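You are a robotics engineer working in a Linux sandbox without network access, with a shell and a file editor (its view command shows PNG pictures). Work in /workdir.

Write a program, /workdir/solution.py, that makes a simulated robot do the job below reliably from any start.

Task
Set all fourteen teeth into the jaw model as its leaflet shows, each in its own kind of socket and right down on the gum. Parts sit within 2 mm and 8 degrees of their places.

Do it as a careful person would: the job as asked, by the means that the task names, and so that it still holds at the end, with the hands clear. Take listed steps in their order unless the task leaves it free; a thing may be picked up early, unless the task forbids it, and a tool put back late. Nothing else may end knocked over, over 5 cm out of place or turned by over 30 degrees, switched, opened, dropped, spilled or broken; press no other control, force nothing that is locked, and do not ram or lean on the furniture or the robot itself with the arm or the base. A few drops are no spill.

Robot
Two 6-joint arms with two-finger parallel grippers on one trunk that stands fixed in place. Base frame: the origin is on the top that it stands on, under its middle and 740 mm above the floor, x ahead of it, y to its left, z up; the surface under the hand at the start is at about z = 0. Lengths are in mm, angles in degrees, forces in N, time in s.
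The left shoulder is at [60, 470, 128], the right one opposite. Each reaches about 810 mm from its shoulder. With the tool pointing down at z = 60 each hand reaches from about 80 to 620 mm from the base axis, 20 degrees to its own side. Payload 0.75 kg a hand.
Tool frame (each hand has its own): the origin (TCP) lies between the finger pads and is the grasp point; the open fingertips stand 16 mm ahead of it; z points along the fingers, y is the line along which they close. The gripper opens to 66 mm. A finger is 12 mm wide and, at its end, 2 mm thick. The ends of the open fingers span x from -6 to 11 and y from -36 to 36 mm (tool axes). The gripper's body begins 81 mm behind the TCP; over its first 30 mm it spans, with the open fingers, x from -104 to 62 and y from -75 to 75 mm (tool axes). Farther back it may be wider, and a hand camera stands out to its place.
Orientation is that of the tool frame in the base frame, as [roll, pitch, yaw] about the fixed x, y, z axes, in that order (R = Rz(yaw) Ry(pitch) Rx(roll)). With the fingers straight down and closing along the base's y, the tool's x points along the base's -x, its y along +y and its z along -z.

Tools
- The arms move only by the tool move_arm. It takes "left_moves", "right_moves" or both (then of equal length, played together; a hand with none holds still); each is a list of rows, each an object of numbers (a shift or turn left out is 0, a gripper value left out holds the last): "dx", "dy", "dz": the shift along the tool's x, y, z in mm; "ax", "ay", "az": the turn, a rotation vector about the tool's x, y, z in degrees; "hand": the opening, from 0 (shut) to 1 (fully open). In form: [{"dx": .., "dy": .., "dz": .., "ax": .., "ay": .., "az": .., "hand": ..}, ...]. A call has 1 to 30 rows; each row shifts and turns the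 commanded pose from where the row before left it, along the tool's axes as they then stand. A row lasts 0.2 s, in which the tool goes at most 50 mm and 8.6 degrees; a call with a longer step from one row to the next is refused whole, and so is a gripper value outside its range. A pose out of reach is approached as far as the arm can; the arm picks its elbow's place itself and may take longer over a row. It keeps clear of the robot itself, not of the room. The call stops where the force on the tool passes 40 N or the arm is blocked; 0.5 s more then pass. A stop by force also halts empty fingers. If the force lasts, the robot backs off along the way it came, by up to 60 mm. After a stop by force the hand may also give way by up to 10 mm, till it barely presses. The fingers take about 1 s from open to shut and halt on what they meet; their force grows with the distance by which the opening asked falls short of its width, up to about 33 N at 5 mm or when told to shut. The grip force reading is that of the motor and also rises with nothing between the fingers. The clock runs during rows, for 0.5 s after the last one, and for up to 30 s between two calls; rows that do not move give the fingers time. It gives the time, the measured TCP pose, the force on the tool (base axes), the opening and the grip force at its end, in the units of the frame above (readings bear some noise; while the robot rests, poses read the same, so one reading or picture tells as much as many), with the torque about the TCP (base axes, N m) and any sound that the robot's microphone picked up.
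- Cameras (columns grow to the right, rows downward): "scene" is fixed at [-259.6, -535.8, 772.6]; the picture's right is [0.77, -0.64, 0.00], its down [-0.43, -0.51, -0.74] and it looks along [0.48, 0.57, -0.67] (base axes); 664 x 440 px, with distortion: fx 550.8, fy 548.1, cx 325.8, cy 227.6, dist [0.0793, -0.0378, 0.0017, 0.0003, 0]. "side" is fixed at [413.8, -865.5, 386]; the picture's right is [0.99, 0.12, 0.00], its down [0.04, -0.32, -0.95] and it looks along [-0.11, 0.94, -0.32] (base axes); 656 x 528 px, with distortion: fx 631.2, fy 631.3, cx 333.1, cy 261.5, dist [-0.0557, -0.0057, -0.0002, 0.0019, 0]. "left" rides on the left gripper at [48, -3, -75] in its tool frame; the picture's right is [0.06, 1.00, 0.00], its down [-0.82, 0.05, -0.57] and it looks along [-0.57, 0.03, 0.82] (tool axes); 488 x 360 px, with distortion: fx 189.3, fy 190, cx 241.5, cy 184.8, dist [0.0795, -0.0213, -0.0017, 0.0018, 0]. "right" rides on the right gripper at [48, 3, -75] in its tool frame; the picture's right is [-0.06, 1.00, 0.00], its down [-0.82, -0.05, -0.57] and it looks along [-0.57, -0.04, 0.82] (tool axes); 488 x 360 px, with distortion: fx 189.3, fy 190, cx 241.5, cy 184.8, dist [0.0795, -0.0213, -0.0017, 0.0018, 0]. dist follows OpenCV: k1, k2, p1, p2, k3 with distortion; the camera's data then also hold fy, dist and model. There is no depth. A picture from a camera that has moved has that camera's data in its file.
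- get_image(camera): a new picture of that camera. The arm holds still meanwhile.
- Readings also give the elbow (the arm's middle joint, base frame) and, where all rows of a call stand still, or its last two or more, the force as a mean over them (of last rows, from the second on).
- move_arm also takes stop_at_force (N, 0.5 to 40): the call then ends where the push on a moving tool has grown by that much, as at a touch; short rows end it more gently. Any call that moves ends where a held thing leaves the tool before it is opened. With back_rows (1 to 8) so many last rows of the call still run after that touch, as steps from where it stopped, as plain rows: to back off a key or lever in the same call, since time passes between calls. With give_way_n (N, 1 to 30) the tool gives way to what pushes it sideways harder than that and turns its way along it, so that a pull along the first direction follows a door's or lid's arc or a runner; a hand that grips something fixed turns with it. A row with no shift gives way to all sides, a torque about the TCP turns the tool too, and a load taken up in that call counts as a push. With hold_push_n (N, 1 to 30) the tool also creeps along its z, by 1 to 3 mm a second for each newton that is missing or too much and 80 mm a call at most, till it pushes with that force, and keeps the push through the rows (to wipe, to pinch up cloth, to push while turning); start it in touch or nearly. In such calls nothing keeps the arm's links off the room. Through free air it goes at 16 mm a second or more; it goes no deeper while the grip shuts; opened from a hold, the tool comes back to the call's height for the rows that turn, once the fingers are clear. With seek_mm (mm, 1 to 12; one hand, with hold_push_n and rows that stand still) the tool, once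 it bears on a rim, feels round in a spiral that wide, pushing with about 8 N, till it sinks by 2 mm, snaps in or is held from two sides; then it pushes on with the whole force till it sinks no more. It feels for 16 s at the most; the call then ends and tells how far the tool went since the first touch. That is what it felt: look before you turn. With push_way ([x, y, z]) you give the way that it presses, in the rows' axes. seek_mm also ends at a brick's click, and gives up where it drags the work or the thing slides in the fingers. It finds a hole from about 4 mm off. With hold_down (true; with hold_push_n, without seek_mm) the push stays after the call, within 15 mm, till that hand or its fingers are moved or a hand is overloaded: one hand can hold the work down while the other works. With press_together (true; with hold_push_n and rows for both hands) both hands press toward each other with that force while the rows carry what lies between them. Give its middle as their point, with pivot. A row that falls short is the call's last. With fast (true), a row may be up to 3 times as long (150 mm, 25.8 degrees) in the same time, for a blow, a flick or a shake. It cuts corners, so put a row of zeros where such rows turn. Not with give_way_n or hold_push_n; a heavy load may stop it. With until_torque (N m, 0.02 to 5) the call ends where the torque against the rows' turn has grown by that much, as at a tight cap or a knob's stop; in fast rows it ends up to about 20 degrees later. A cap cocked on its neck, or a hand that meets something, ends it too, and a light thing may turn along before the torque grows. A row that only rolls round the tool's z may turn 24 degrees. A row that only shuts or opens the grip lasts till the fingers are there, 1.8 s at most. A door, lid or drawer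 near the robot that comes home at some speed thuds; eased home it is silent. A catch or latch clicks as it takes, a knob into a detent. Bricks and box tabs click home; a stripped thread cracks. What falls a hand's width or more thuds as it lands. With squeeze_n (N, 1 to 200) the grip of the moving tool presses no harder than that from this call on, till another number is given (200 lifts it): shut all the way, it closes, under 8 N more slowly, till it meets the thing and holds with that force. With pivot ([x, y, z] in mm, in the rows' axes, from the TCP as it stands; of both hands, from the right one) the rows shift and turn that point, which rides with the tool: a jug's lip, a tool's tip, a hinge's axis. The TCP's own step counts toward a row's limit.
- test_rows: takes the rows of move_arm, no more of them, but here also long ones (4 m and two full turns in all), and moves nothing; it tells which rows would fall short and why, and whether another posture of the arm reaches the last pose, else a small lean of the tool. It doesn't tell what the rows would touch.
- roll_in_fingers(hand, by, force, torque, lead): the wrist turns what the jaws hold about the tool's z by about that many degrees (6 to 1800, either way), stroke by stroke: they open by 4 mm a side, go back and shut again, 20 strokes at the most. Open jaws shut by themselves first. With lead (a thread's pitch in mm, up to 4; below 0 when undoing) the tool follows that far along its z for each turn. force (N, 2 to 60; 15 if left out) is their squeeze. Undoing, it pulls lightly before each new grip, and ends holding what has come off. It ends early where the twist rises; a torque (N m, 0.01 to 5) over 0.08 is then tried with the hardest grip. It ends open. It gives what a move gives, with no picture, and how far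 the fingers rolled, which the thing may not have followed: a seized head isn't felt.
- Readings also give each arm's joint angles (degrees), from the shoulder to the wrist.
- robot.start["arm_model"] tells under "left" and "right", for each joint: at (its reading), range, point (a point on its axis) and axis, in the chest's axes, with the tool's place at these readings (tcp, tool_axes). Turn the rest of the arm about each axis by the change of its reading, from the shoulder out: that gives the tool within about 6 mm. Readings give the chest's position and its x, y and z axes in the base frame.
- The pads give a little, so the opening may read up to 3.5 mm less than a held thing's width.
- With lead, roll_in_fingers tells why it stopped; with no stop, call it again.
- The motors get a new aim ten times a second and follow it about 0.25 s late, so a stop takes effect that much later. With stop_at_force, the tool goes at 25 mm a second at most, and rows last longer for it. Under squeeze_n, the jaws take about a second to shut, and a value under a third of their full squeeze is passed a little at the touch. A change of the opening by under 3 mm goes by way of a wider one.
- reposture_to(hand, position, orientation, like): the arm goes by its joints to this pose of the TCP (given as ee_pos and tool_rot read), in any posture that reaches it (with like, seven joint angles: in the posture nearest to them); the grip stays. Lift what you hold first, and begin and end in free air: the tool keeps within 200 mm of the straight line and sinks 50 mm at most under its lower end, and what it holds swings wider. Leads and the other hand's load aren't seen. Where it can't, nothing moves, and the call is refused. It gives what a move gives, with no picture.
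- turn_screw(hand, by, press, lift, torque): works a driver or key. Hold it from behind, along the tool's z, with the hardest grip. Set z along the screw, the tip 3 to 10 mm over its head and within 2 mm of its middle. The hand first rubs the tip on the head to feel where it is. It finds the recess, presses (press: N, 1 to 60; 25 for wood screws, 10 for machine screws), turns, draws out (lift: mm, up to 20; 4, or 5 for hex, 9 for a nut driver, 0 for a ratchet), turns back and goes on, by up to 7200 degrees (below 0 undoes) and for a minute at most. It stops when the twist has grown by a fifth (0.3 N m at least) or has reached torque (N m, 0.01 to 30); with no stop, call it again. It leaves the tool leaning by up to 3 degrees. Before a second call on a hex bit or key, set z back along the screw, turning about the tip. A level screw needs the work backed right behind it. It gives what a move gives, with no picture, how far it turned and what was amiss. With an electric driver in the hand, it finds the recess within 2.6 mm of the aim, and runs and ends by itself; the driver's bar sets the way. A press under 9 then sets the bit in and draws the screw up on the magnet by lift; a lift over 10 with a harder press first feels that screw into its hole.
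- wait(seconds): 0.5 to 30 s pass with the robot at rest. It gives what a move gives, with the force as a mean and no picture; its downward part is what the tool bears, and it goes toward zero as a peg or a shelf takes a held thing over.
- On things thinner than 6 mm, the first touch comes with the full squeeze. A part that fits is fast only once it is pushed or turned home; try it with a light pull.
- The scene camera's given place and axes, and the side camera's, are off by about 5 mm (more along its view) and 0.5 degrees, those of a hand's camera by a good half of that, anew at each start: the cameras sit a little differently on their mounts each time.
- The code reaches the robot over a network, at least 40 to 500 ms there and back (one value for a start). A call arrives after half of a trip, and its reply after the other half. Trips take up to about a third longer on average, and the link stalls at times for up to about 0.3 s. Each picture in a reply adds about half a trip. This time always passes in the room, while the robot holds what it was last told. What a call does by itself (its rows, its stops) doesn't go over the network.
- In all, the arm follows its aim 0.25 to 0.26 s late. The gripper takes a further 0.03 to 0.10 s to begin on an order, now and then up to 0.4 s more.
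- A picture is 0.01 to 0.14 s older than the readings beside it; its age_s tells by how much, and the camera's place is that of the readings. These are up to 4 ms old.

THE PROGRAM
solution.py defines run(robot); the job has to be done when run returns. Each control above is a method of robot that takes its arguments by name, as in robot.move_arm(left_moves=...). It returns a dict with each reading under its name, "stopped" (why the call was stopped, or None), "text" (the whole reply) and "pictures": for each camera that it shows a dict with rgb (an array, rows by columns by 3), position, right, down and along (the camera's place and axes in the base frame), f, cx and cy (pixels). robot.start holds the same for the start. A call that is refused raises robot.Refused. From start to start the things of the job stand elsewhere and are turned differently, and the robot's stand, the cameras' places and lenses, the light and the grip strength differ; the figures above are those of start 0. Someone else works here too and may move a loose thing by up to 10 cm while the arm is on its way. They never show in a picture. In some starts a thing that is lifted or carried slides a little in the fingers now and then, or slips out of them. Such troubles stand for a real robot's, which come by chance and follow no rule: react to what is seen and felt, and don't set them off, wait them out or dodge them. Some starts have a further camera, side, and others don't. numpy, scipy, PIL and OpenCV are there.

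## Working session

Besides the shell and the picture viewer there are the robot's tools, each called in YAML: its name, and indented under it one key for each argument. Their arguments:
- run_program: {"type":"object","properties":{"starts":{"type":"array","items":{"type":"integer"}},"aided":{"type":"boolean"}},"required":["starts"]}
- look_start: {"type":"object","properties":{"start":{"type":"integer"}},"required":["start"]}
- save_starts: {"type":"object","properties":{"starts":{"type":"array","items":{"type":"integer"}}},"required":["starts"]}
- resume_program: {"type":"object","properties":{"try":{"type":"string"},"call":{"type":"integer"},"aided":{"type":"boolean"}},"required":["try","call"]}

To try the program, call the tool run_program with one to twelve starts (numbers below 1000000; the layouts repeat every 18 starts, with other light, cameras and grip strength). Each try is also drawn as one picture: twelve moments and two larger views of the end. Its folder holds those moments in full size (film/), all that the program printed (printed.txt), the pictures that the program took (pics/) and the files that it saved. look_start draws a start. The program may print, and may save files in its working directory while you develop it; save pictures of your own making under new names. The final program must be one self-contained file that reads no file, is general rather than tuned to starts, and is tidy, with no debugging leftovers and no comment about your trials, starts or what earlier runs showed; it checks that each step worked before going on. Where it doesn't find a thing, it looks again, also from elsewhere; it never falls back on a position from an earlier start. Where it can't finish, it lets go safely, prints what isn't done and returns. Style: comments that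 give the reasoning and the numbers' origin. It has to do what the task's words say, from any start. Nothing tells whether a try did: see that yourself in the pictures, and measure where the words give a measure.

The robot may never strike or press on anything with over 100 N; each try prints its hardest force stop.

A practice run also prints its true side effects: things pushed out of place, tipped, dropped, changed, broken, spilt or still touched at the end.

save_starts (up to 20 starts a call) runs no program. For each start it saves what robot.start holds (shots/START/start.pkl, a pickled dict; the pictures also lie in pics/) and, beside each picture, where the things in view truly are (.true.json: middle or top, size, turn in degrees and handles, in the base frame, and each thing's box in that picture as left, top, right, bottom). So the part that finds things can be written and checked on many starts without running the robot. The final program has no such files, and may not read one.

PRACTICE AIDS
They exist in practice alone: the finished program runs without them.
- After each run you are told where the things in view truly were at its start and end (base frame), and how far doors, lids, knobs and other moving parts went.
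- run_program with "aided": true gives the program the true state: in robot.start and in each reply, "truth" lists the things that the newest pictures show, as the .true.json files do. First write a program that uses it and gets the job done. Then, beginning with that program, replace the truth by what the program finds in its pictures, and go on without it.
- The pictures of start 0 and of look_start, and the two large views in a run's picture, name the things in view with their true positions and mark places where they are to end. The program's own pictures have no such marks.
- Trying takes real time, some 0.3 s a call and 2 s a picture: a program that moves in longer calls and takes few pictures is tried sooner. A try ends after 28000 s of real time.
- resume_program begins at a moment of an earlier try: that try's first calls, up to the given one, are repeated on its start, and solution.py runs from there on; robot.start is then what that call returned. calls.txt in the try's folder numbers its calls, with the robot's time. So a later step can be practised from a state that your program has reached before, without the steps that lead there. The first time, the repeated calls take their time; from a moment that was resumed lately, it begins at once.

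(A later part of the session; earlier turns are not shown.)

```bash
cd /workdir; ls; ls src runs; wc -l src/*.py; cat src/a_head.py src/b_picture.py
```

```text
G.pkl
G2.pkl
__pycache__
an1.py
an2.py
cal.pkl
cal1.py
cal1b.py
cal2.py
cal3.py
calb.pkl
data.py
dev.py
expbase.py
fing.pkl
fing.py
g.npy
g2.npy
jawfit.py
kin.py
pics
rec.py
runs
shots
solution.py
src
start0
t1.py
t2.py
t3.py
t4.py
t5.py
t6.py
tools.py
toothfit.py
toothfit2.py
tv.pkl
v
runs:
002_start10
003_start0
004_start4
005_start4
006_start17
006_start2
006_start3
007_start1
007_start10
007_start12
007_start5
008_start4
009_start4
009_start9
010_start22
010_start27
010_start41
011_start13
011_start4
011_start5
012_start0
012_start1
012_start10
012_start11
012_start2
012_start3
012_start6
012_start7
012_start8

src:
a_head.py
b_picture.py
c_shapes.py
d_find.py
e_arm.py
f_calib.py
g_room.py
h_plan.py
j_job.py
  141 src/a_head.py
  140 src/b_picture.py
  204 src/c_shapes.py
  231 src/d_find.py
  131 src/e_arm.py
   30 src/f_calib.py
  180 src/g_room.py
  122 src/h_plan.py
  105 src/j_job.py
 1284 total
"""Set the fourteen teeth into the jaw model, in the order of its leaflet.

The readings of the arms are millimetres and degrees off, so everything that
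has to fit is measured with the hand cameras, by laying the outlines of known
shapes (jaw, teeth, fingers) over the edges in a picture.

Lengths are in mm and angles in degrees. A pose is a 4 x 4 matrix; unless
said otherwise it is given in the base frame, whose z = 0 is the table.
"""
import copy
import functools
import itertools

import cv2
import numpy as np
from scipy.interpolate import CubicSpline, PchipInterpolator
from scipy.optimize import least_squares
from scipy.spatial import ConvexHull, cKDTree
from scipy.spatial.transform import Rotation


class Trouble(Exception):
    """A step did not work; the caller looks again and tries anew."""


# ---------------------------------------------------------------- geometry

def pose(shift=(0, 0, 0), turn=(0, 0, 0)):
    """The pose with this origin, turned by this rotation vector."""
    result = np.eye(4)
    result[:3, :3] = cv2.Rodrigues(np.radians(np.array(turn, float)))[0]
    result[:3, 3] = shift
    return result


def on_table(x, y, yaw=0, z=0):
    return pose((x, y, z), (0, 0, yaw))


def inverse(frame):
    result = np.eye(4)
    result[:3, :3] = frame[:3, :3].T
    result[:3, 3] = -frame[:3, 3] @ frame[:3, :3]
    return result


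def carry(frame, points):
    """Points given in a frame's own axes, as seen from outside."""
    return np.asarray(points, float) @ frame[:3, :3].T + frame[:3, 3]


def shifted(frame, by):
    return pose(by) @ frame


def offset(start, end):
    """Shift and rotation vector from one pose to another, in the first one's axes."""
    step = inverse(start) @ end
    return np.r_[step[:3, 3], np.degrees(cv2.Rodrigues(step[:3, :3])[0].ravel())]


def unit(vectors):
    return vectors / (np.linalg.norm(vectors, axis=-1, keepdims=True) + 1e-12)


def grid(*axes):
    """All combinations of the given coordinates, one point to a row."""
    return np.stack(np.meshgrid(*axes, indexing="ij"), -1).reshape(-1, len(axes)).astype(float)


def inside_outline(corners, points):
    """Which points lie, seen from above, within the corners' convex hull."""
    edges = ConvexHull(corners[:, :2]).equations
    return (points[..., :2] @ edges[:, :2].T + edges[:, 2]).max(-1) < 0


def tool_pose(place, yaw=0, tilt=0, roll=0):
    """Fingers down, then turned about the vertical, the tool's y and its x.

    A positive tilt raises the camera's side of the hand."""
    return (pose(place, (0, 0, yaw)) @ pose(turn=(0, 180 + tilt, 0))
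            @ pose(turn=(roll, 0, 0)))


# -------------------------------------------------------------- kinematics

# Link lengths and joint ranges are those of the robot's arm model, less some
# room for the joints' zero errors. For fine work the ranges are narrower: near
# a stretched elbow or a straight wrist a small step of the tool is a large one
# of the joints, and their friction spoils it.
SHOULDER = {"left": np.array([60, 470, 128.0]), "right": np.array([60, -470, 128.0])}
UPPER_ARM, FOREARM, WRIST_TO_TCP = np.hypot(300, 60), 300.0, 199.7
ELBOW_BEND = np.degrees(np.arctan2(60, 300))
TRAVEL_RANGE = np.array([[-160, -98, 24, -125, 12, -169], [160, 66, 170, 125, 121, 169]])
WORK_RANGE = np.array([[-150, -95, 36, -110, 18, -164], [150, 63, 165, 110, 118, 164]])


def about_z(angle):
    c, s = np.cos(np.radians(angle)), np.sin(np.radians(angle))
    return np.array([[c, -s, 0], [s, c, 0], [0, 0, 1]])


def about_y(angle):
    c, s = np.cos(np.radians(angle)), np.sin(np.radians(angle))
    return np.array([[c, 0, s], [0, 1, 0], [-s, 0, c]])


def elbow_at(side, joints):
    return SHOULDER[side] + UPPER_ARM * about_z(joints[0]) @ about_y(joints[1] + ELBOW_BEND)[:, 2]


def forward(side, joints):
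    """The tool's pose at these six joint angles."""
    forearm = about_z(joints[0]) @ about_y(joints[1] + joints[2])
    tool = np.eye(4)
    tool[:3, :3] = forearm @ about_z(joints[3]) @ about_y(joints[4]) @ about_z(joints[5])
    tool[:3, 3] = elbow_at(side, joints) + FOREARM * forearm[:, 2] + WRIST_TO_TCP * tool[:3, 2]
    return tool


def solve_joints(side, tool):
    """The elbow-up joint angles for a tool pose; a stretched arm if it is too far."""
    wrist = tool[:3, 3] - WRIST_TO_TCP * tool[:3, 2] - SHOULDER[side]
    span = np.linalg.norm(wrist)
    squares = UPPER_ARM ** 2 - FOREARM ** 2
    cosines = [wrist[2] / span, (span ** 2 + squares) / (2 * UPPER_ARM * span),
               (span ** 2 - squares) / (2 * FOREARM * span)]
    slope, at_shoulder, at_wrist = np.degrees(np.arccos(np.clip(cosines, -1, 1)))
    waist = np.degrees(np.arctan2(wrist[1], wrist[0]))
    shoulder = slope - at_shoulder - ELBOW_BEND
    hand = (about_z(waist) @ about_y(slope + at_wrist)).T @ tool[:3, :3]
    hand_angles = np.degrees([np.arctan2(hand[1, 2], hand[0, 2]),
                              np.arccos(np.clip(hand[2, 2], -1, 1)),
                              np.arctan2(hand[2, 1], -hand[2, 0])])
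    return np.r_[waist, shoulder, slope + at_wrist - shoulder, hand_angles]


def within(limits, joints):
    return bool(np.all(joints >= limits[0]) and np.all(joints <= limits[1]))


# ---------------------------------------------------------------- pictures

def stated_camera(data):
    axes = np.array([data["right"], data["down"], data["along"]]).T
    camera = pose(data["position"])
    camera[:3, :3] = Rotation.from_matrix(axes).as_matrix()
    return camera


class Picture:
    """An image, its camera's pose and a mask of the pixels that nothing hides."""

    def __init__(self, data, camera):
        self.rgb = data["rgb"].astype(np.float32)
        self.camera = camera
        self.focal = np.array([data["f"], data["fy"]])
        self.centre = np.array([data["cx"], data["cy"]])
        self.distortion = np.array(data["dist"], float)
        self.unmask()

    def unmask(self):
        self.clear = np.zeros(self.rgb.shape[:2], np.uint8)
        self.clear[3:-3, 3:-3] = 1

    def project(self, points):
        """Pixels of points in the base frame (OpenCV's lens model)."""
        local = (points - self.camera[:3, 3]) @ self.camera[:3, :3]
        depth = np.maximum(local[..., 2], 1.0)
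        x, y = local[..., 0] / depth, local[..., 1] / depth
        k1, k2, p1, p2 = self.distortion[:4]
        # The polynomial folds back outside the picture, so it is held there.
        r2 = np.minimum(x * x + y * y, 3.0)
        radial = 1 + k1 * r2 + k2 * r2 * r2
        xc, yc = np.clip(x, -2, 2), np.clip(y, -2, 2)
        bent = np.stack([x * radial + 2 * p1 * xc * yc + p2 * (r2 + 2 * xc * xc),
                         y * radial + 2 * p2 * xc * yc + p1 * (r2 + 2 * yc * yc)], -1)
        return bent * self.focal + self.centre

    def at_height(self, pixels, height):
        """Where the rays of these pixels meet a level plane."""
        matrix = np.eye(3)
        matrix[[0, 1], [0, 1]], matrix[:2, 2] = self.focal, self.centre
        flat = cv2.undistortPoints(np.array(pixels, float).reshape(-1, 1, 2),
                                   matrix, self.distortion)[:, 0]
        rays = np.c_[flat, np.ones(len(flat))] @ self.camera[:3, :3].T
        eye = self.camera[:3, 3]
        return eye + rays * ((height - eye[2]) / np.minimum(rays[:, 2:], -1e-3))

    def shows(self, pixels):
        column = np.clip(pixels[..., 0].round(), 0, self.clear.shape[1] - 1).astype(int)
        row = np.clip(pixels[..., 1].round(), 0, self.clear.shape[0] - 1).astype(int)
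        return self.clear[row, column] > 0

    def hide(self, points, margin=3):
        """Mask out the convex thing with these corner points."""
        pixels = np.clip(self.project(points), -3000, 3000).round().astype(np.int32)
        hull = cv2.convexHull(pixels)
        cv2.fillConvexPoly(self.clear, hull, 0)
        cv2.polylines(self.clear, [hull], True, 0, 2 * margin + 1)


def sample(image, pixels):
    """Interpolated values at a two-dimensional array of pixels."""
    pixels = pixels.astype(np.float32)
    return cv2.remap(image, pixels[..., 0], pixels[..., 1], cv2.INTER_LINEAR,
                     borderMode=cv2.BORDER_REPLICATE)


def normals_along(picture, frame, points, tangents, outward):
    """Unit normals, in the picture, of edges that run along the tangents."""
    pixels = picture.project(carry(frame, points))
    along = picture.project(carry(frame, points + 0.1 * tangents)) - pixels
    out = picture.project(carry(frame, points + 0.1 * outward)) - pixels
    normals = unit(along[:, ::-1] * [1, -1])
    return normals * np.sign(np.sum(normals * out, 1, keepdims=True))


def find_edges(picture, pixels, normals, contrast, reach):
    """How far along each normal the best edge lies, and how strong it is.

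    contrast turns colour steps (points x places x RGB) into strengths."""
    steps = np.arange(-reach - 1.5, reach + 1.51, 0.5)
    line = pixels[:, None] + steps[:, None] * normals[:, None]
    aside = (normals[:, ::-1] * [1, -1])[:, None]
    profile = sum(sample(picture.rgb, line + k * aside) for k in (-1, 0, 1)) / 3
    strength = contrast((profile[:, 3:-1] + profile[:, 4:]
                         - profile[:, 1:-3] - profile[:, :-4]) / 2)
    steps = steps[2:-2]
    # Of two like edges the nearer one is taken; a parabola gives the fraction.
    best = np.argmax(strength * np.exp(-0.5 * (steps / reach) ** 2), 1).clip(1, len(steps) - 2)
    rows = np.arange(len(pixels))
    before, peak, after = (strength[rows, best + k] for k in (-1, 0, 1))
    fraction = 0.5 * (before - after) / np.minimum(before - 2 * peak + after, -1e-6)
    return steps[best] + 0.5 * fraction.clip(-1, 1), np.maximum(peak, 0)


class Fit:
    """The pose of a shape whose outline has been laid over a picture's edges.

    spread is how far the guess may be off (one sigma): along and about the
    axes of the pivot frame. reaches are the search widths in pixels, round by
    round. share tells which part of the outline ended on an edge, count how
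    many points that is, and doubt the spread that is left."""

    PIXEL_NOISE = 0.5    # twice the scatter of one point, as neighbours err alike

    def __init__(self, picture, shape, guess, spread, reaches, pivot=None):
        pivot = pose(guess[:3, 3]) if pivot is None else pivot
        local = inverse(pivot) @ guess
        prior = np.diag(1 / np.square(np.array(spread, float)))
        change, information = np.zeros(6), prior
        self.pose, self.share, self.count = guess, 0.0, 0
        for reach in reaches:
            points, normals, contrast = shape.outline(picture, self.pose)
            if len(points) < 8:
                break
            pixels = picture.project(carry(self.pose, points))
            found, strength = find_edges(picture, pixels, normals, contrast, reach)

            def gap(trial):
                moved = carry(pivot @ pose(trial[:3], trial[3:]) @ local, points)
                return found - np.sum((picture.project(moved) - pixels) * normals, 1)

            slopes = np.array([found - gap(change + 0.01 * e) for e in np.eye(6)]).T / 0.01
            trust = np.clip(strength / shape.CLEAR_EDGE, 0, 1) ** 2
            noise = max(self.PIXEL_NOISE, reach / 4)
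            rest = found
            for _ in range(3):      # reweighted least squares with Cauchy weights
                weights = trust / (noise ** 2 + rest ** 2)
                information = slopes.T @ (slopes * weights[:, None]) + prior
                change = change + np.linalg.solve(
                    information, slopes.T @ (weights * rest) - prior @ change)
                rest = gap(change)
            self.pose = pivot @ pose(change[:3], change[3:]) @ local
            hits = np.clip(2 * strength / shape.CLEAR_EDGE, 0, 1) * np.exp(-0.5 * (rest / 0.8) ** 2)
            self.share, self.count = hits.mean(), hits.sum()
        self.change = change
        self.doubt = np.sqrt(np.diag(np.linalg.inv(information)))
```

```bash
cd /workdir; cat src/c_shapes.py src/d_find.py
```

```text
# ------------------------------------------------------------------ shapes
# All measures below were taken from close pictures of the parts themselves.

class Fingers:
    """The two finger wedges in the tool frame, at one opening."""

    CLEAR_EDGE = 20
    TIP = 16.0          # the fingertips stand this far ahead of the TCP
    MIDDLE = 2.5        # and their middle this far toward the camera
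    # One finger, y counted from its gripping face: the edges that the camera
    # sees (far inner edge, end, near outer edge) and the knuckle behind them.
    EDGES = np.array([[[-1.5, 0.1, 16], [-18.1, 4.7, -30]],
                      [[8.4, 0.1, 16], [-1.5, 0.1, 16]],
                      [[8.4, 1.8, 16], [13.6, 13.2, -10]]])
    WEDGE = np.array([[-1.5, 0, 16], [8.4, 0, 16], [8.4, 2, 16], [13.6, 13.2, -10],
                      [-18, 4.7, -30], [21, 29, -45], [-27, 5, -55], [27, 5, -55]])
    KNUCKLE = np.array([[31, 4, -50], [31, 25, -50], [31, 60, -50], [-27, 5, -55],
                        [10, 60, -75], [10, 5, -75]])

    def __init__(self, opening):
        self.opening = opening

    def both(self, points):
        one = points + [0, self.opening / 2, 0]
        return one, one * [1, -1, 1]

    def outline(self, picture, tool):
        parts = [np.linspace(0.08, 0.9, 14), [0.3, 0.5, 0.7], np.linspace(0.1, 0.9, 14)]
        points = np.vstack([a + np.outer(f, b - a) for (a, b), f in zip(self.EDGES, parts)])
        tangents = np.vstack([[b - a] * len(f) for (a, b), f in zip(self.EDGES, parts)])
        outward = points - [2.5, 6, -5]
        mirror = np.array([1, -1, 1])
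        points = np.vstack(self.both(points))
        normals = normals_along(picture, tool, points, unit(np.vstack([tangents, tangents * mirror])),
                                unit(np.vstack([outward, outward * mirror])))
        return points, normals, lambda step: step.mean(2)      # black on anything

    def hide_in(self, picture, tool):
        for part in self.both(self.WEDGE) + self.both(self.KNUCKLE):
            picture.hide(carry(tool, part))


class ToothShape:
    """A kind of tooth: origin under the root, z up, x along the row of teeth.

    The root is a box. The crown is a stack of rounded rectangles
    (superellipses), and a half turn about z leaves the tooth as it was."""

    CLEAR_EDGE = 14
    sunk = -1       # the outline below this height is left out
    KNOTS = [0, 0.12, 0.28, 0.45, 0.62, 0.78, 0.9, 1]     # parts of the crown's height

    def __init__(self, name, root, height, along, across, squareness, grip_height, tint):
        self.name, self.root, self.height = name, np.array(root), height
        self.tint = np.array(tint)
        self.half_width = np.array([max(along), max(across)])
        self.grip_height = grip_height
        levels = np.interp(np.arange(15) / 2, np.arange(8), self.KNOTS)
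        angles = np.radians(np.arange(4.5, 360, 9))
        ring = np.c_[np.cos(angles), np.sin(angles)]
        ring /= np.sum(np.abs(ring) ** squareness, 1, keepdims=True) ** (1 / squareness)
        widths = PchipInterpolator(self.KNOTS, np.c_[along, across])(levels)
        self.crown = np.vstack([np.c_[ring * w, np.full(len(ring), z)] for w, z in
                                zip(widths, root[2] + levels * (height - root[2]))])
        self.box = grid([-root[0], root[0]], [-root[1], root[1]], [0, root[2]])
        self.points = np.vstack([self.crown, self.box])
        self.belly = np.array([0, 0, grip_height])
        self.solid = np.vstack([self.crown.reshape(15, -1, 3)[::2, ::2].reshape(-1, 3), self.box])

    def in_gum(self):
        """The same shape without the part that a socket hides."""
        shape = copy.copy(self)
        shape.sunk = JAW.DEPTH + 1
        return shape

    def resting(self, yaw, tilt, side):
        """The tooth on the table with its belly over the origin, tipped toward its x or y."""
        frame = on_table(0, 0, yaw) @ pose(turn=(0, tilt, 0)) @ on_table(0, 0, side) @ pose(-self.belly)
        return shifted(frame, (0, 0, -carry(frame, self.solid)[:, 2].min()))

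    def width(self, held):
        """The tooth's width between the fingers, given its pose in the tool frame."""
        return np.ptp(carry(held, self.points)[:, 1])

    def outline(self, picture, frame):
        """The hulls of crown and root, each without what the other one covers."""
        hulls = []
        for points in (self.crown, self.box):
            pixels = picture.project(carry(frame, points)).clip(-500, 1000)
            order = cv2.convexHull(pixels.astype(np.float32), returnPoints=False)[:, 0]
            sides = np.roll(pixels[order], -1, 0) - pixels[order]
            hulls.append((points[order], pixels[order], sides, unit(sides[:, ::-1] * [1, -1])))
        all_points, all_normals = [], []
        for (points, pixels, sides, normals), other in zip(hulls, hulls[::-1]):
            ends = np.r_[0, np.cumsum(np.linalg.norm(sides, axis=1))]
            places = np.interp(np.arange(0.7, ends[-1], 1.5), ends, np.arange(len(ends)))
            side, part = places.astype(int), (places % 1)[:, None]
            spots = pixels[side] + part * sides[side]
            outside = np.sum((spots[:, None] - other[1]) * other[3], 2).max(1) > 1.2
            spatial = points[side] + part * (np.roll(points, -1, 0) - points)[side]
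            keep = outside & picture.shows(spots) & (spatial[:, 2] >= self.sunk)
            all_points.append(spatial[keep])
            all_normals.append(normals[side][keep])
        return np.vstack(all_points), np.vstack(all_normals), self.contrast

    @staticmethod
    def contrast(step):
        """Any change of colour counts, hue more than brightness: shadows have no hue."""
        mixed = step @ np.array([[1 / 3, 2, 0.75], [1 / 3, -2, 0.75], [1 / 3, 0, -1.5]], np.float32)
        return np.linalg.norm(mixed, axis=-1)


# root: half sizes and height; along, across: half widths of the crown at KNOTS;
# grip_height: the crown's belly, where its sides are parallel;
# tint: log(red / green) and log(blue / green), less those of the table.
MOLAR = ToothShape("molar", (10.75, 7.7, 15.5), 37.8,
                   (12.8, 14.2, 15.1, 15.2, 15.3, 14.9, 12.9, 10.5),
                   (11.6, 13.3, 14.6, 14.7, 14.6, 13.7, 11.8, 9.5), 3.2, 26, (-0.21, -0.24))
PREMOLAR = ToothShape("premolar", (5.65, 8.15, 17.0), 40.0,
                      (8.7, 9.5, 9.85, 10.1, 10.05, 9.1, 5.7, 1.7),
                      (10.9, 11.5, 11.6, 11.7, 11.4, 10.0, 8.1, 6.7), 2.37, 26, (-0.2, 0.11))
CANINE = ToothShape("canine", (5.05, 7.0, 17.0), 47.0,
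                    (8.1, 8.8, 9.25, 9.7, 9.4, 6.5, 4.0, 1.6),
                    (9.8, 10.4, 10.4, 9.5, 7.2, 4.8, 3.0, 1.5), 2.32, 25, (0.12, -0.73))
INCISOR = ToothShape("incisor", (3.6, 5.7, 16.2), 43.3,
                     (6.0, 6.9, 7.25, 7.6, 7.9, 8.15, 8.15, 7.6),
                     (7.8, 8.5, 8.5, 8.15, 5.9, 4.0, 2.5, 1.25), 2.9, 25, (0.025, -0.12))
KINDS = (MOLAR, PREMOLAR, CANINE, INCISOR)      # the leaflet's steps 2 to 5


class JawShape:
    """The jaw model: origin on the table under its middle, y toward the molars."""

    CLEAR_EDGE = 20
    TOP, PLATE = 37.0, 16.3     # heights of the gum and of the black plate under it
    DEPTH = 18.0                # of the sockets
    CORNERS = np.array([(side * x, y, 16.3) for x, y in ((104, 88), (104, -24), (44, -92))
                        for side in (1, -1)])     # of the plate
    # The sockets of one side from front to back, as the leaflet fills them:
    # kind, x, y and the direction of the row there.
    SOCKETS = ((INCISOR, 8.84, -65.02, 10.7), (INCISOR, 25.46, -58.81, 29.7),
               (CANINE, 40.72, -46.86, 45.4), (PREMOLAR, 53.83, -29.99, 58.1),
               (PREMOLAR, 63.68, -10.51, 68.0), (MOLAR, 71.61, 15.11, 77.5),
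               (MOLAR, 75.85, 46.69, 92.3))
    # At each socket and at the gum's end: the way from the front, and the
    # gum's half width toward the tongue and toward the cheek.
    WAY = (9.0, 27.9, 48.5, 71.2, 94.4, 121.3, 153.3, 173.9)
    INNER = (13.98, 14.71, 15.51, 16.75, 18.01, 19.15, 19.16, 18.58)
    OUTER = (13.74, 14.44, 15.30, 16.47, 17.76, 18.85, 18.82, 19.90)
    END, FILLET, FLARE = 20.6, 2.6, 1.95

    def __init__(self):
        self.sockets = [(kind, on_table(side * x, y, side * yaw, self.TOP))
                        for kind, x, y, yaw in self.SOCKETS for side in (1, -1)]
        # Rims: three points on each side of a socket, half-way down its chamfer.
        rims = []
        for kind, socket in self.sockets:
            for axis, sign, part in itertools.product((0, 1), (1, -1), (-0.5, 0, 0.5)):
                out, along = sign * np.eye(3)[axis], np.eye(3)[1 - axis]
                point = (out + part * along) * (kind.root + 0.1) - [0, 0, 0.5]
                rims.append([carry(socket, point), socket[:3, :3] @ along, socket[:3, :3] @ out])
        self.rims = np.array(rims)
        # Walls: cuts across the gum, from its rounded top edge down to the plate.
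        last = self.sockets[-2][1]
        row = np.array([s[1:3] for s in self.SOCKETS] + [carry(last, (self.END, 0, 0))[:2]])
        way = np.r_[-np.array(self.WAY[::-1]), self.WAY]
        curve = CubicSpline(way, np.c_[np.vstack([row[::-1] * [-1, 1], row]), 0 * way])
        stations = np.linspace(-170, 170, 111)
        self.ridge, tangents = curve(stations) + [0, 0, self.TOP], unit(curve(stations, 1))
        bend = np.radians([90, 67, 45, 22, 0])
        wider = np.r_[self.FILLET * (np.cos(bend) - 1), self.FLARE]
        lower = np.outer(np.r_[self.FILLET * (1 - np.sin(bend)), self.TOP - self.PLATE], [0, 0, 1])
        cuts, axes = [], []
        for sign, widths in ((-1, self.INNER), (1, self.OUTER)):
            half = CubicSpline(way, widths[::-1] + widths)(stations)
            for centre, along, width in zip(self.ridge, tangents, half):
                out = sign * np.array([along[1], -along[0], 0])
                cuts.append(centre + np.outer(width + wider, out) - lower)
                axes.append([along, out])
        for mirror, across in itertools.product(([1, 1, 1], [-1, 1, 1]), np.linspace(-12, 12, 7)):
            corner = carry(last, (self.END, across, 0))
            cuts.append((corner - lower * (np.arange(6) == 5)[:, None]) * mirror)
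            axes.append([last[:3, 1] * mirror, last[:3, 0] * mirror])
        self.cuts, self.cut_axes = np.array(cuts), np.array(axes)
        floor = grid(np.linspace(-103, 103, 27), np.linspace(-91, 87, 23), [self.PLATE])
        self.solid = np.vstack([floor[inside_outline(self.CORNERS, floor)], self.ridge,
                                self.cuts[::2, 2], self.cuts[::2, 4] - [0, 0, 8]])

    def outline(self, picture, frame):
        """The gum's silhouette (pink against the rest) and the sockets' dark rims."""
        tangents, outward = self.cut_axes[:, 0], self.cut_axes[:, 1]
        normals = normals_along(picture, frame, self.cuts[:, 2], tangents, outward)
        outermost = np.sum(picture.project(carry(frame, self.cuts)) * normals[:, None], 2).argmax(1)
        points = np.vstack([self.cuts[np.arange(len(self.cuts)), outermost], self.rims[:, 0]])
        normals = normals_along(picture, frame, points, np.vstack([tangents, self.rims[:, 1]]),
                                np.vstack([outward, self.rims[:, 2]]))
        colours = np.array([[-1, 1, 0]] * len(self.cuts) + [[0.6, 0, 0]] * len(self.rims))
        keep = picture.shows(picture.project(carry(frame, points)))
        return points[keep], normals[keep], lambda step: np.sum(step * colours[keep, None], 2)


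JAW = JawShape()


# ----------------------------------------------------------- finding things

def best_placement(views, height, inside, outside, centre, span, yaws, cell=2.0):
    """Slide and turn a flat pattern over a level plane; returns score and pose.

    A view is a picture with an image that is high where it looks like the
    thing. The pattern's inside points should find that, its outside points not."""
    radius = int(np.linalg.norm(np.vstack([inside, outside])[:, :2], axis=1).max() / cell) + 1
    size = radius + int(span / cell)
    axis = np.arange(-size, size + 1) * cell
    plane = grid(axis + centre[0], axis + centre[1], [height]).reshape(len(axis), -1, 3)
    total, weight = 0, 1e-3
    for picture, evidence in views:
        pixels = picture.project(plane)
        steepness = unit(picture.camera[:3, 3] - plane)[..., 2] ** 4 * picture.shows(pixels)
        total, weight = total + steepness * sample(evidence.astype(np.float32), pixels), weight + steepness
    plan = (total / weight).astype(np.float32)
    best = (-np.inf, None)
    for yaw in yaws:
        kernel = np.zeros((2 * radius + 1, 2 * radius + 1), np.float32)
        for points, sign in ((inside, 1), (outside, -1)):
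            cells = (carry(on_table(0, 0, yaw), points)[:, :2] / cell).round().astype(int) + radius
            np.add.at(kernel, tuple(cells.T), sign / len(points))
        scores = cv2.matchTemplate(plan, kernel, cv2.TM_CCORR)
        i, j = np.unravel_index(scores.argmax(), scores.shape)
        if scores[i, j] > best[0]:
            best = (scores[i, j], on_table(centre[0] + axis[i + radius], centre[1] + axis[j + radius], yaw))
    return best


def yaw_of(frame):
    return np.degrees(np.arctan2(frame[1, 0], frame[0, 0]))


def pinkness(picture):
    """1 on the gum: red well over green, without the lack of blue of yellow things."""
    red, green, blue = picture.rgb.transpose(2, 0, 1)
    share = (red - green - np.maximum(green - blue, 0)) / (red + green + 20)
    return np.clip((share - 0.06) / 0.08, 0, 1)


def search_jaw(picture, centre, span, yaws):
    sides = JAW.cuts[:2 * len(JAW.ridge), 0]
    outward = JAW.cut_axes[:, 1]
    return best_placement([(picture, pinkness(picture) - 0.3)], JAW.TOP, sides - 2 * outward[:len(sides)],
                          JAW.cuts[:, 4] + 11 * outward, centre, span, yaws)


def find_jaw(picture, guess, span, turn):
    """The jaw's fit, sought so far round a guess, or None if it is not there.

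    The arch looks much the same after a small turn, so the fit sets out from several."""
    _, rough = search_jaw(picture, guess[:2, 3], span, yaw_of(guess) + np.arange(-turn, turn + 1, 3))
    fits = [Fit(picture, JAW, start, (8, 8, 8, 4, 4, 4), (14, 14, 10, 8, 5, 3, 2, 2),
                pivot=shifted(start, (0, 0, JAW.TOP)))
            for start in (rough @ on_table(0, 0, yaw) for yaw in (0, -6, 6, -12, 12))]
    best = max(fits, key=lambda fit: fit.share)
    return best if best.share > 0.65 and best.count > 60 else None


def tints(picture):
    """log(red / green), log(blue / green) and log(green), each less the table's.

    That takes out the camera's colour cast. The table is what most of the
    picture shows, apart from the gum."""
    logs = np.log(cv2.GaussianBlur(picture.rgb, (0, 0), 0.8) + 8)
    values = logs - logs[..., 1:2] * [1, 0, 1]
    values = values[..., [0, 2, 1]].astype(np.float32)
    pixels = grid(np.arange(0, values.shape[1], 6), np.arange(0, values.shape[0], 6)).astype(int)
    places = picture.at_height(pixels, 0)
    some = values[pixels[:, 1], pixels[:, 0]]
    table = picture.shows(pixels) & np.all(np.abs(places[:, :2] - [260, 0]) < [230, 420], 1) & (some[:, 0] < 0.2)
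    return values - np.median(some[table] if table.sum() > 50 else some, 0)


def find_leaflet(pictures):
    """The middle of its foot: a white margin with the grey table in front."""
    along = np.linspace(-Room.LEAFLET, Room.LEAFLET, 60)
    ends = grid([5, 10], [-Room.LEAFLET - 15, Room.LEAFLET + 15], [0])
    views = [(p, np.clip(tints(p) @ [0, -2, 1], -0.1, 0.4)) for p in pictures]
    return best_placement(views, 0, grid([3, 6, 9], along, [0]),
                          np.vstack([grid([-3, -9], along, [0]), ends]), (500, 0), 220, np.arange(-24, 25, 2), 3)[1]


def find_racks(pictures, jaw):
    """Two rectangles, by the edges of their tops: their grey is much like the table's."""
    def ring(margin):
        x, y = Room.RACK[:2] + margin
        return np.vstack([grid(np.linspace(-x, x, 60), [-y, y], [0]), grid([-x, x], np.linspace(-y, y, 30), [0])])

    def edges(picture):
        slopes = np.gradient(tints(picture)[..., 2])
        return np.clip(np.hypot(*slopes) / 0.04, 0, 1)

    views = [(picture, edges(picture)) for picture in pictures]
    racks, taken = [], carry(jaw, np.vstack([JAW.CORNERS, JAW.ridge]))
    for _ in range(2):
        for picture in pictures:
            picture.hide(taken)
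        _, rack = best_placement(views, Room.RACK[2], ring(0), np.vstack([ring(-8), ring(22)]),
                                 (300, 0), 280, np.arange(0, 180, 3), 3)
        racks.append(rack)
        taken = carry(rack, ring(0) + [0, 0, Room.RACK[2]])
    return racks


class Tooth:
    """A loose tooth as last seen. quality (0 to 1) tells how well its pose fitted."""

    def __init__(self, kind, frame, quality=1.0, eye=None):
        self.kind, self.pose, self.quality, self.eye = kind, frame, quality, eye
        self.failures = 0

    @property
    def place(self):
        return carry(self.pose, self.kind.belly)

    @property
    def upright(self):
        return self.pose[2, 2] > np.cos(np.radians(12))

    @property
    def trust(self):
        """A near view counts for more than a far one."""
        return self.quality - np.linalg.norm(self.eye - self.place) / 2000

    def may_be(self, other):
        """Whether two sightings can be of one tooth: each is least sure along its ray."""
        def off_ray(seen, place):
            return np.linalg.norm(np.cross(unit(seen.place - seen.eye), place - seen.eye))

        return (self.kind is other.kind and np.linalg.norm(self.place - other.place) < 40
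                and min(off_ray(self, other.place), off_ray(other, self.place)) < 15)

    def agrees_with(self, other):
        turns = [np.linalg.norm(offset(self.pose, other.pose @ on_table(0, 0, yaw))[3:]) for yaw in (0, 180)]
        return min(turns) < 18 and np.linalg.norm(self.place - other.place) < 9


def colour_masks(picture):
    """For each kind, the pixels of its hue that have at least half its tint."""
    values = tints(picture)
    masks = {}
    for kind in KINDS:
        hue = unit(kind.tint)
        along, aside = values[..., :2] @ hue, values[..., :2] @ [hue[1], -hue[0]]
        strength = along / np.linalg.norm(kind.tint)
        if kind is INCISOR:
            # Ivory is pale, and paler where it is bright; a canine's blurred rim looks like it.
            strength += values[..., 2] + 0.1
            strength[cv2.dilate(masks[CANINE], np.ones((7, 7))) > 0] = 0
        masks[kind] = ((strength > 0.45) & (np.abs(aside) < 0.04 + 0.25 * along)).astype(np.uint8)
    return {kind: cv2.morphologyEx(mask * picture.clear, cv2.MORPH_OPEN, np.ones((3, 3)))
            for kind, mask in masks.items()}


def silhouette(picture, kind, frame, corner, size):
    """The tooth's shape in a cut-out of the picture."""
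    pixels = ((picture.project(carry(frame, kind.solid)) - corner).clip(-500, 1000) * 8).astype(np.int32)
    canvas = np.zeros(size, np.uint8)
    for part in (pixels[:-8], pixels[-8:]):
        cv2.fillConvexPoly(canvas, cv2.convexHull(part), 1, shift=3)
    return canvas


# How a tooth can rest, as yaw, tilt and the side it tips to: on its root, on
# its crown, on root and crown, on the crown's side, or propped up.
ATTITUDES = np.vstack([grid(np.arange(0, 180, 22.5), [0, 180], [0]),
                       grid(np.arange(0, 360, 30), [50, 73, 90], [0, 90])])
RESTING = {kind: [kind.resting(*attitude) for attitude in ATTITUDES] for kind in KINDS}


def identify(picture, kind, blob, room):
    """The pose that best explains a patch of a tooth's colour.

    Every way to rest, on every surface there, is first judged by its overlap
    with the patch; the most promising ones are then fitted to the edges."""
    left, top, width, height = cv2.boundingRect(blob)
    corner = np.maximum(np.array([left, top]) - 15, 0)
    window = np.s_[corner[1]:top + height + 15, corner[0]:left + width + 15]
    patch, clear = blob[window], picture.clear[window]
    centre = np.argwhere(patch).mean(0)[::-1] + corner

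    def overlap(frame):
        shape = silhouette(picture, kind, frame, corner, patch.shape) & clear
        return np.count_nonzero(shape & patch) / np.count_nonzero(shape | patch)

    guesses = []
    for level in room.LEVELS:
        if level not in room.levels_near(picture.at_height(centre, level + 15)[0]):
            continue
        middles = np.array([carry(frame, kind.belly - [0, 0, 3]) for frame in RESTING[kind]])
        ray = picture.at_height(centre, 0)[0] - picture.camera[:3, 3]
        for frame, middle, (_, tilt, _) in zip(RESTING[kind], middles, ATTITUDES):
            there = picture.camera[:3, 3] + ray * (level + middle[2] - picture.camera[2, 3]) / ray[2]
            guess = shifted(frame, there - middle)
            guesses.append((overlap(guess), tilt, level, guess))
    guesses.sort(key=lambda guess: -guess[0])
    if not guesses or guesses[0][0] < 0.45:
        return None
    found, distance = [], np.linalg.norm(ray)
    for _, tilt, level, guess in [g for g in guesses if g[1] == 0][:4] + [g for g in guesses if g[1]][:16]:
        if tilt and any(tooth.quality > 0.92 and tooth.upright for tooth in found):
            break
        spread = (5, 5, 1.5, 1, 1, 12) if tilt == 0 else (5, 5, 2, 8, 8, 12)
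        fit = Fit(picture, kind, guess, spread, (5, 4, 3, 2, 2), pivot=pose(carry(guess, kind.belly)))
        # In doubt the plainer explanation wins: upright, and on the table.
        odd = distance / 5000 * ((tilt > 0) + (tilt in (50, 180)) + (level > 0))
        found.append(Tooth(kind, fit.pose, (fit.share + overlap(fit.pose)) / 2 - odd, picture.camera[:3, 3]))
    return max(found, key=lambda tooth: tooth.quality)


def find_teeth(picture, room, near=None, span=1000):
    """The loose teeth in a picture, or those within span of a point."""
    room.hide_leaflet(picture)
    room.hide_seated(picture)
    teeth = []
    for kind, mask in colour_masks(picture).items():
        count, labels, stats, centres = cv2.connectedComponentsWithStats(mask)
        for label in range(1, count):
            place = picture.at_height(centres[label], 20)[0]
            ray = picture.camera[:3, 3] - place
            # A tooth shows 200 to 1100 square mm; pixels off the lens's axis cover less.
            depth = -ray @ picture.camera[:3, 2]
            area = stats[label, cv2.CC_STAT_AREA] * (depth / picture.focal[0]) ** 2 * depth / np.linalg.norm(ray)
            if (60 < area < 2500 and unit(ray)[2] > 0.5 and room.on_table(place)
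                    and (near is None or np.linalg.norm((place - near)[:2]) < span)):
                teeth.append(identify(picture, kind, (labels == label).astype(np.uint8), room))
    return [tooth for tooth in teeth if tooth and tooth.quality > 0.6]
```

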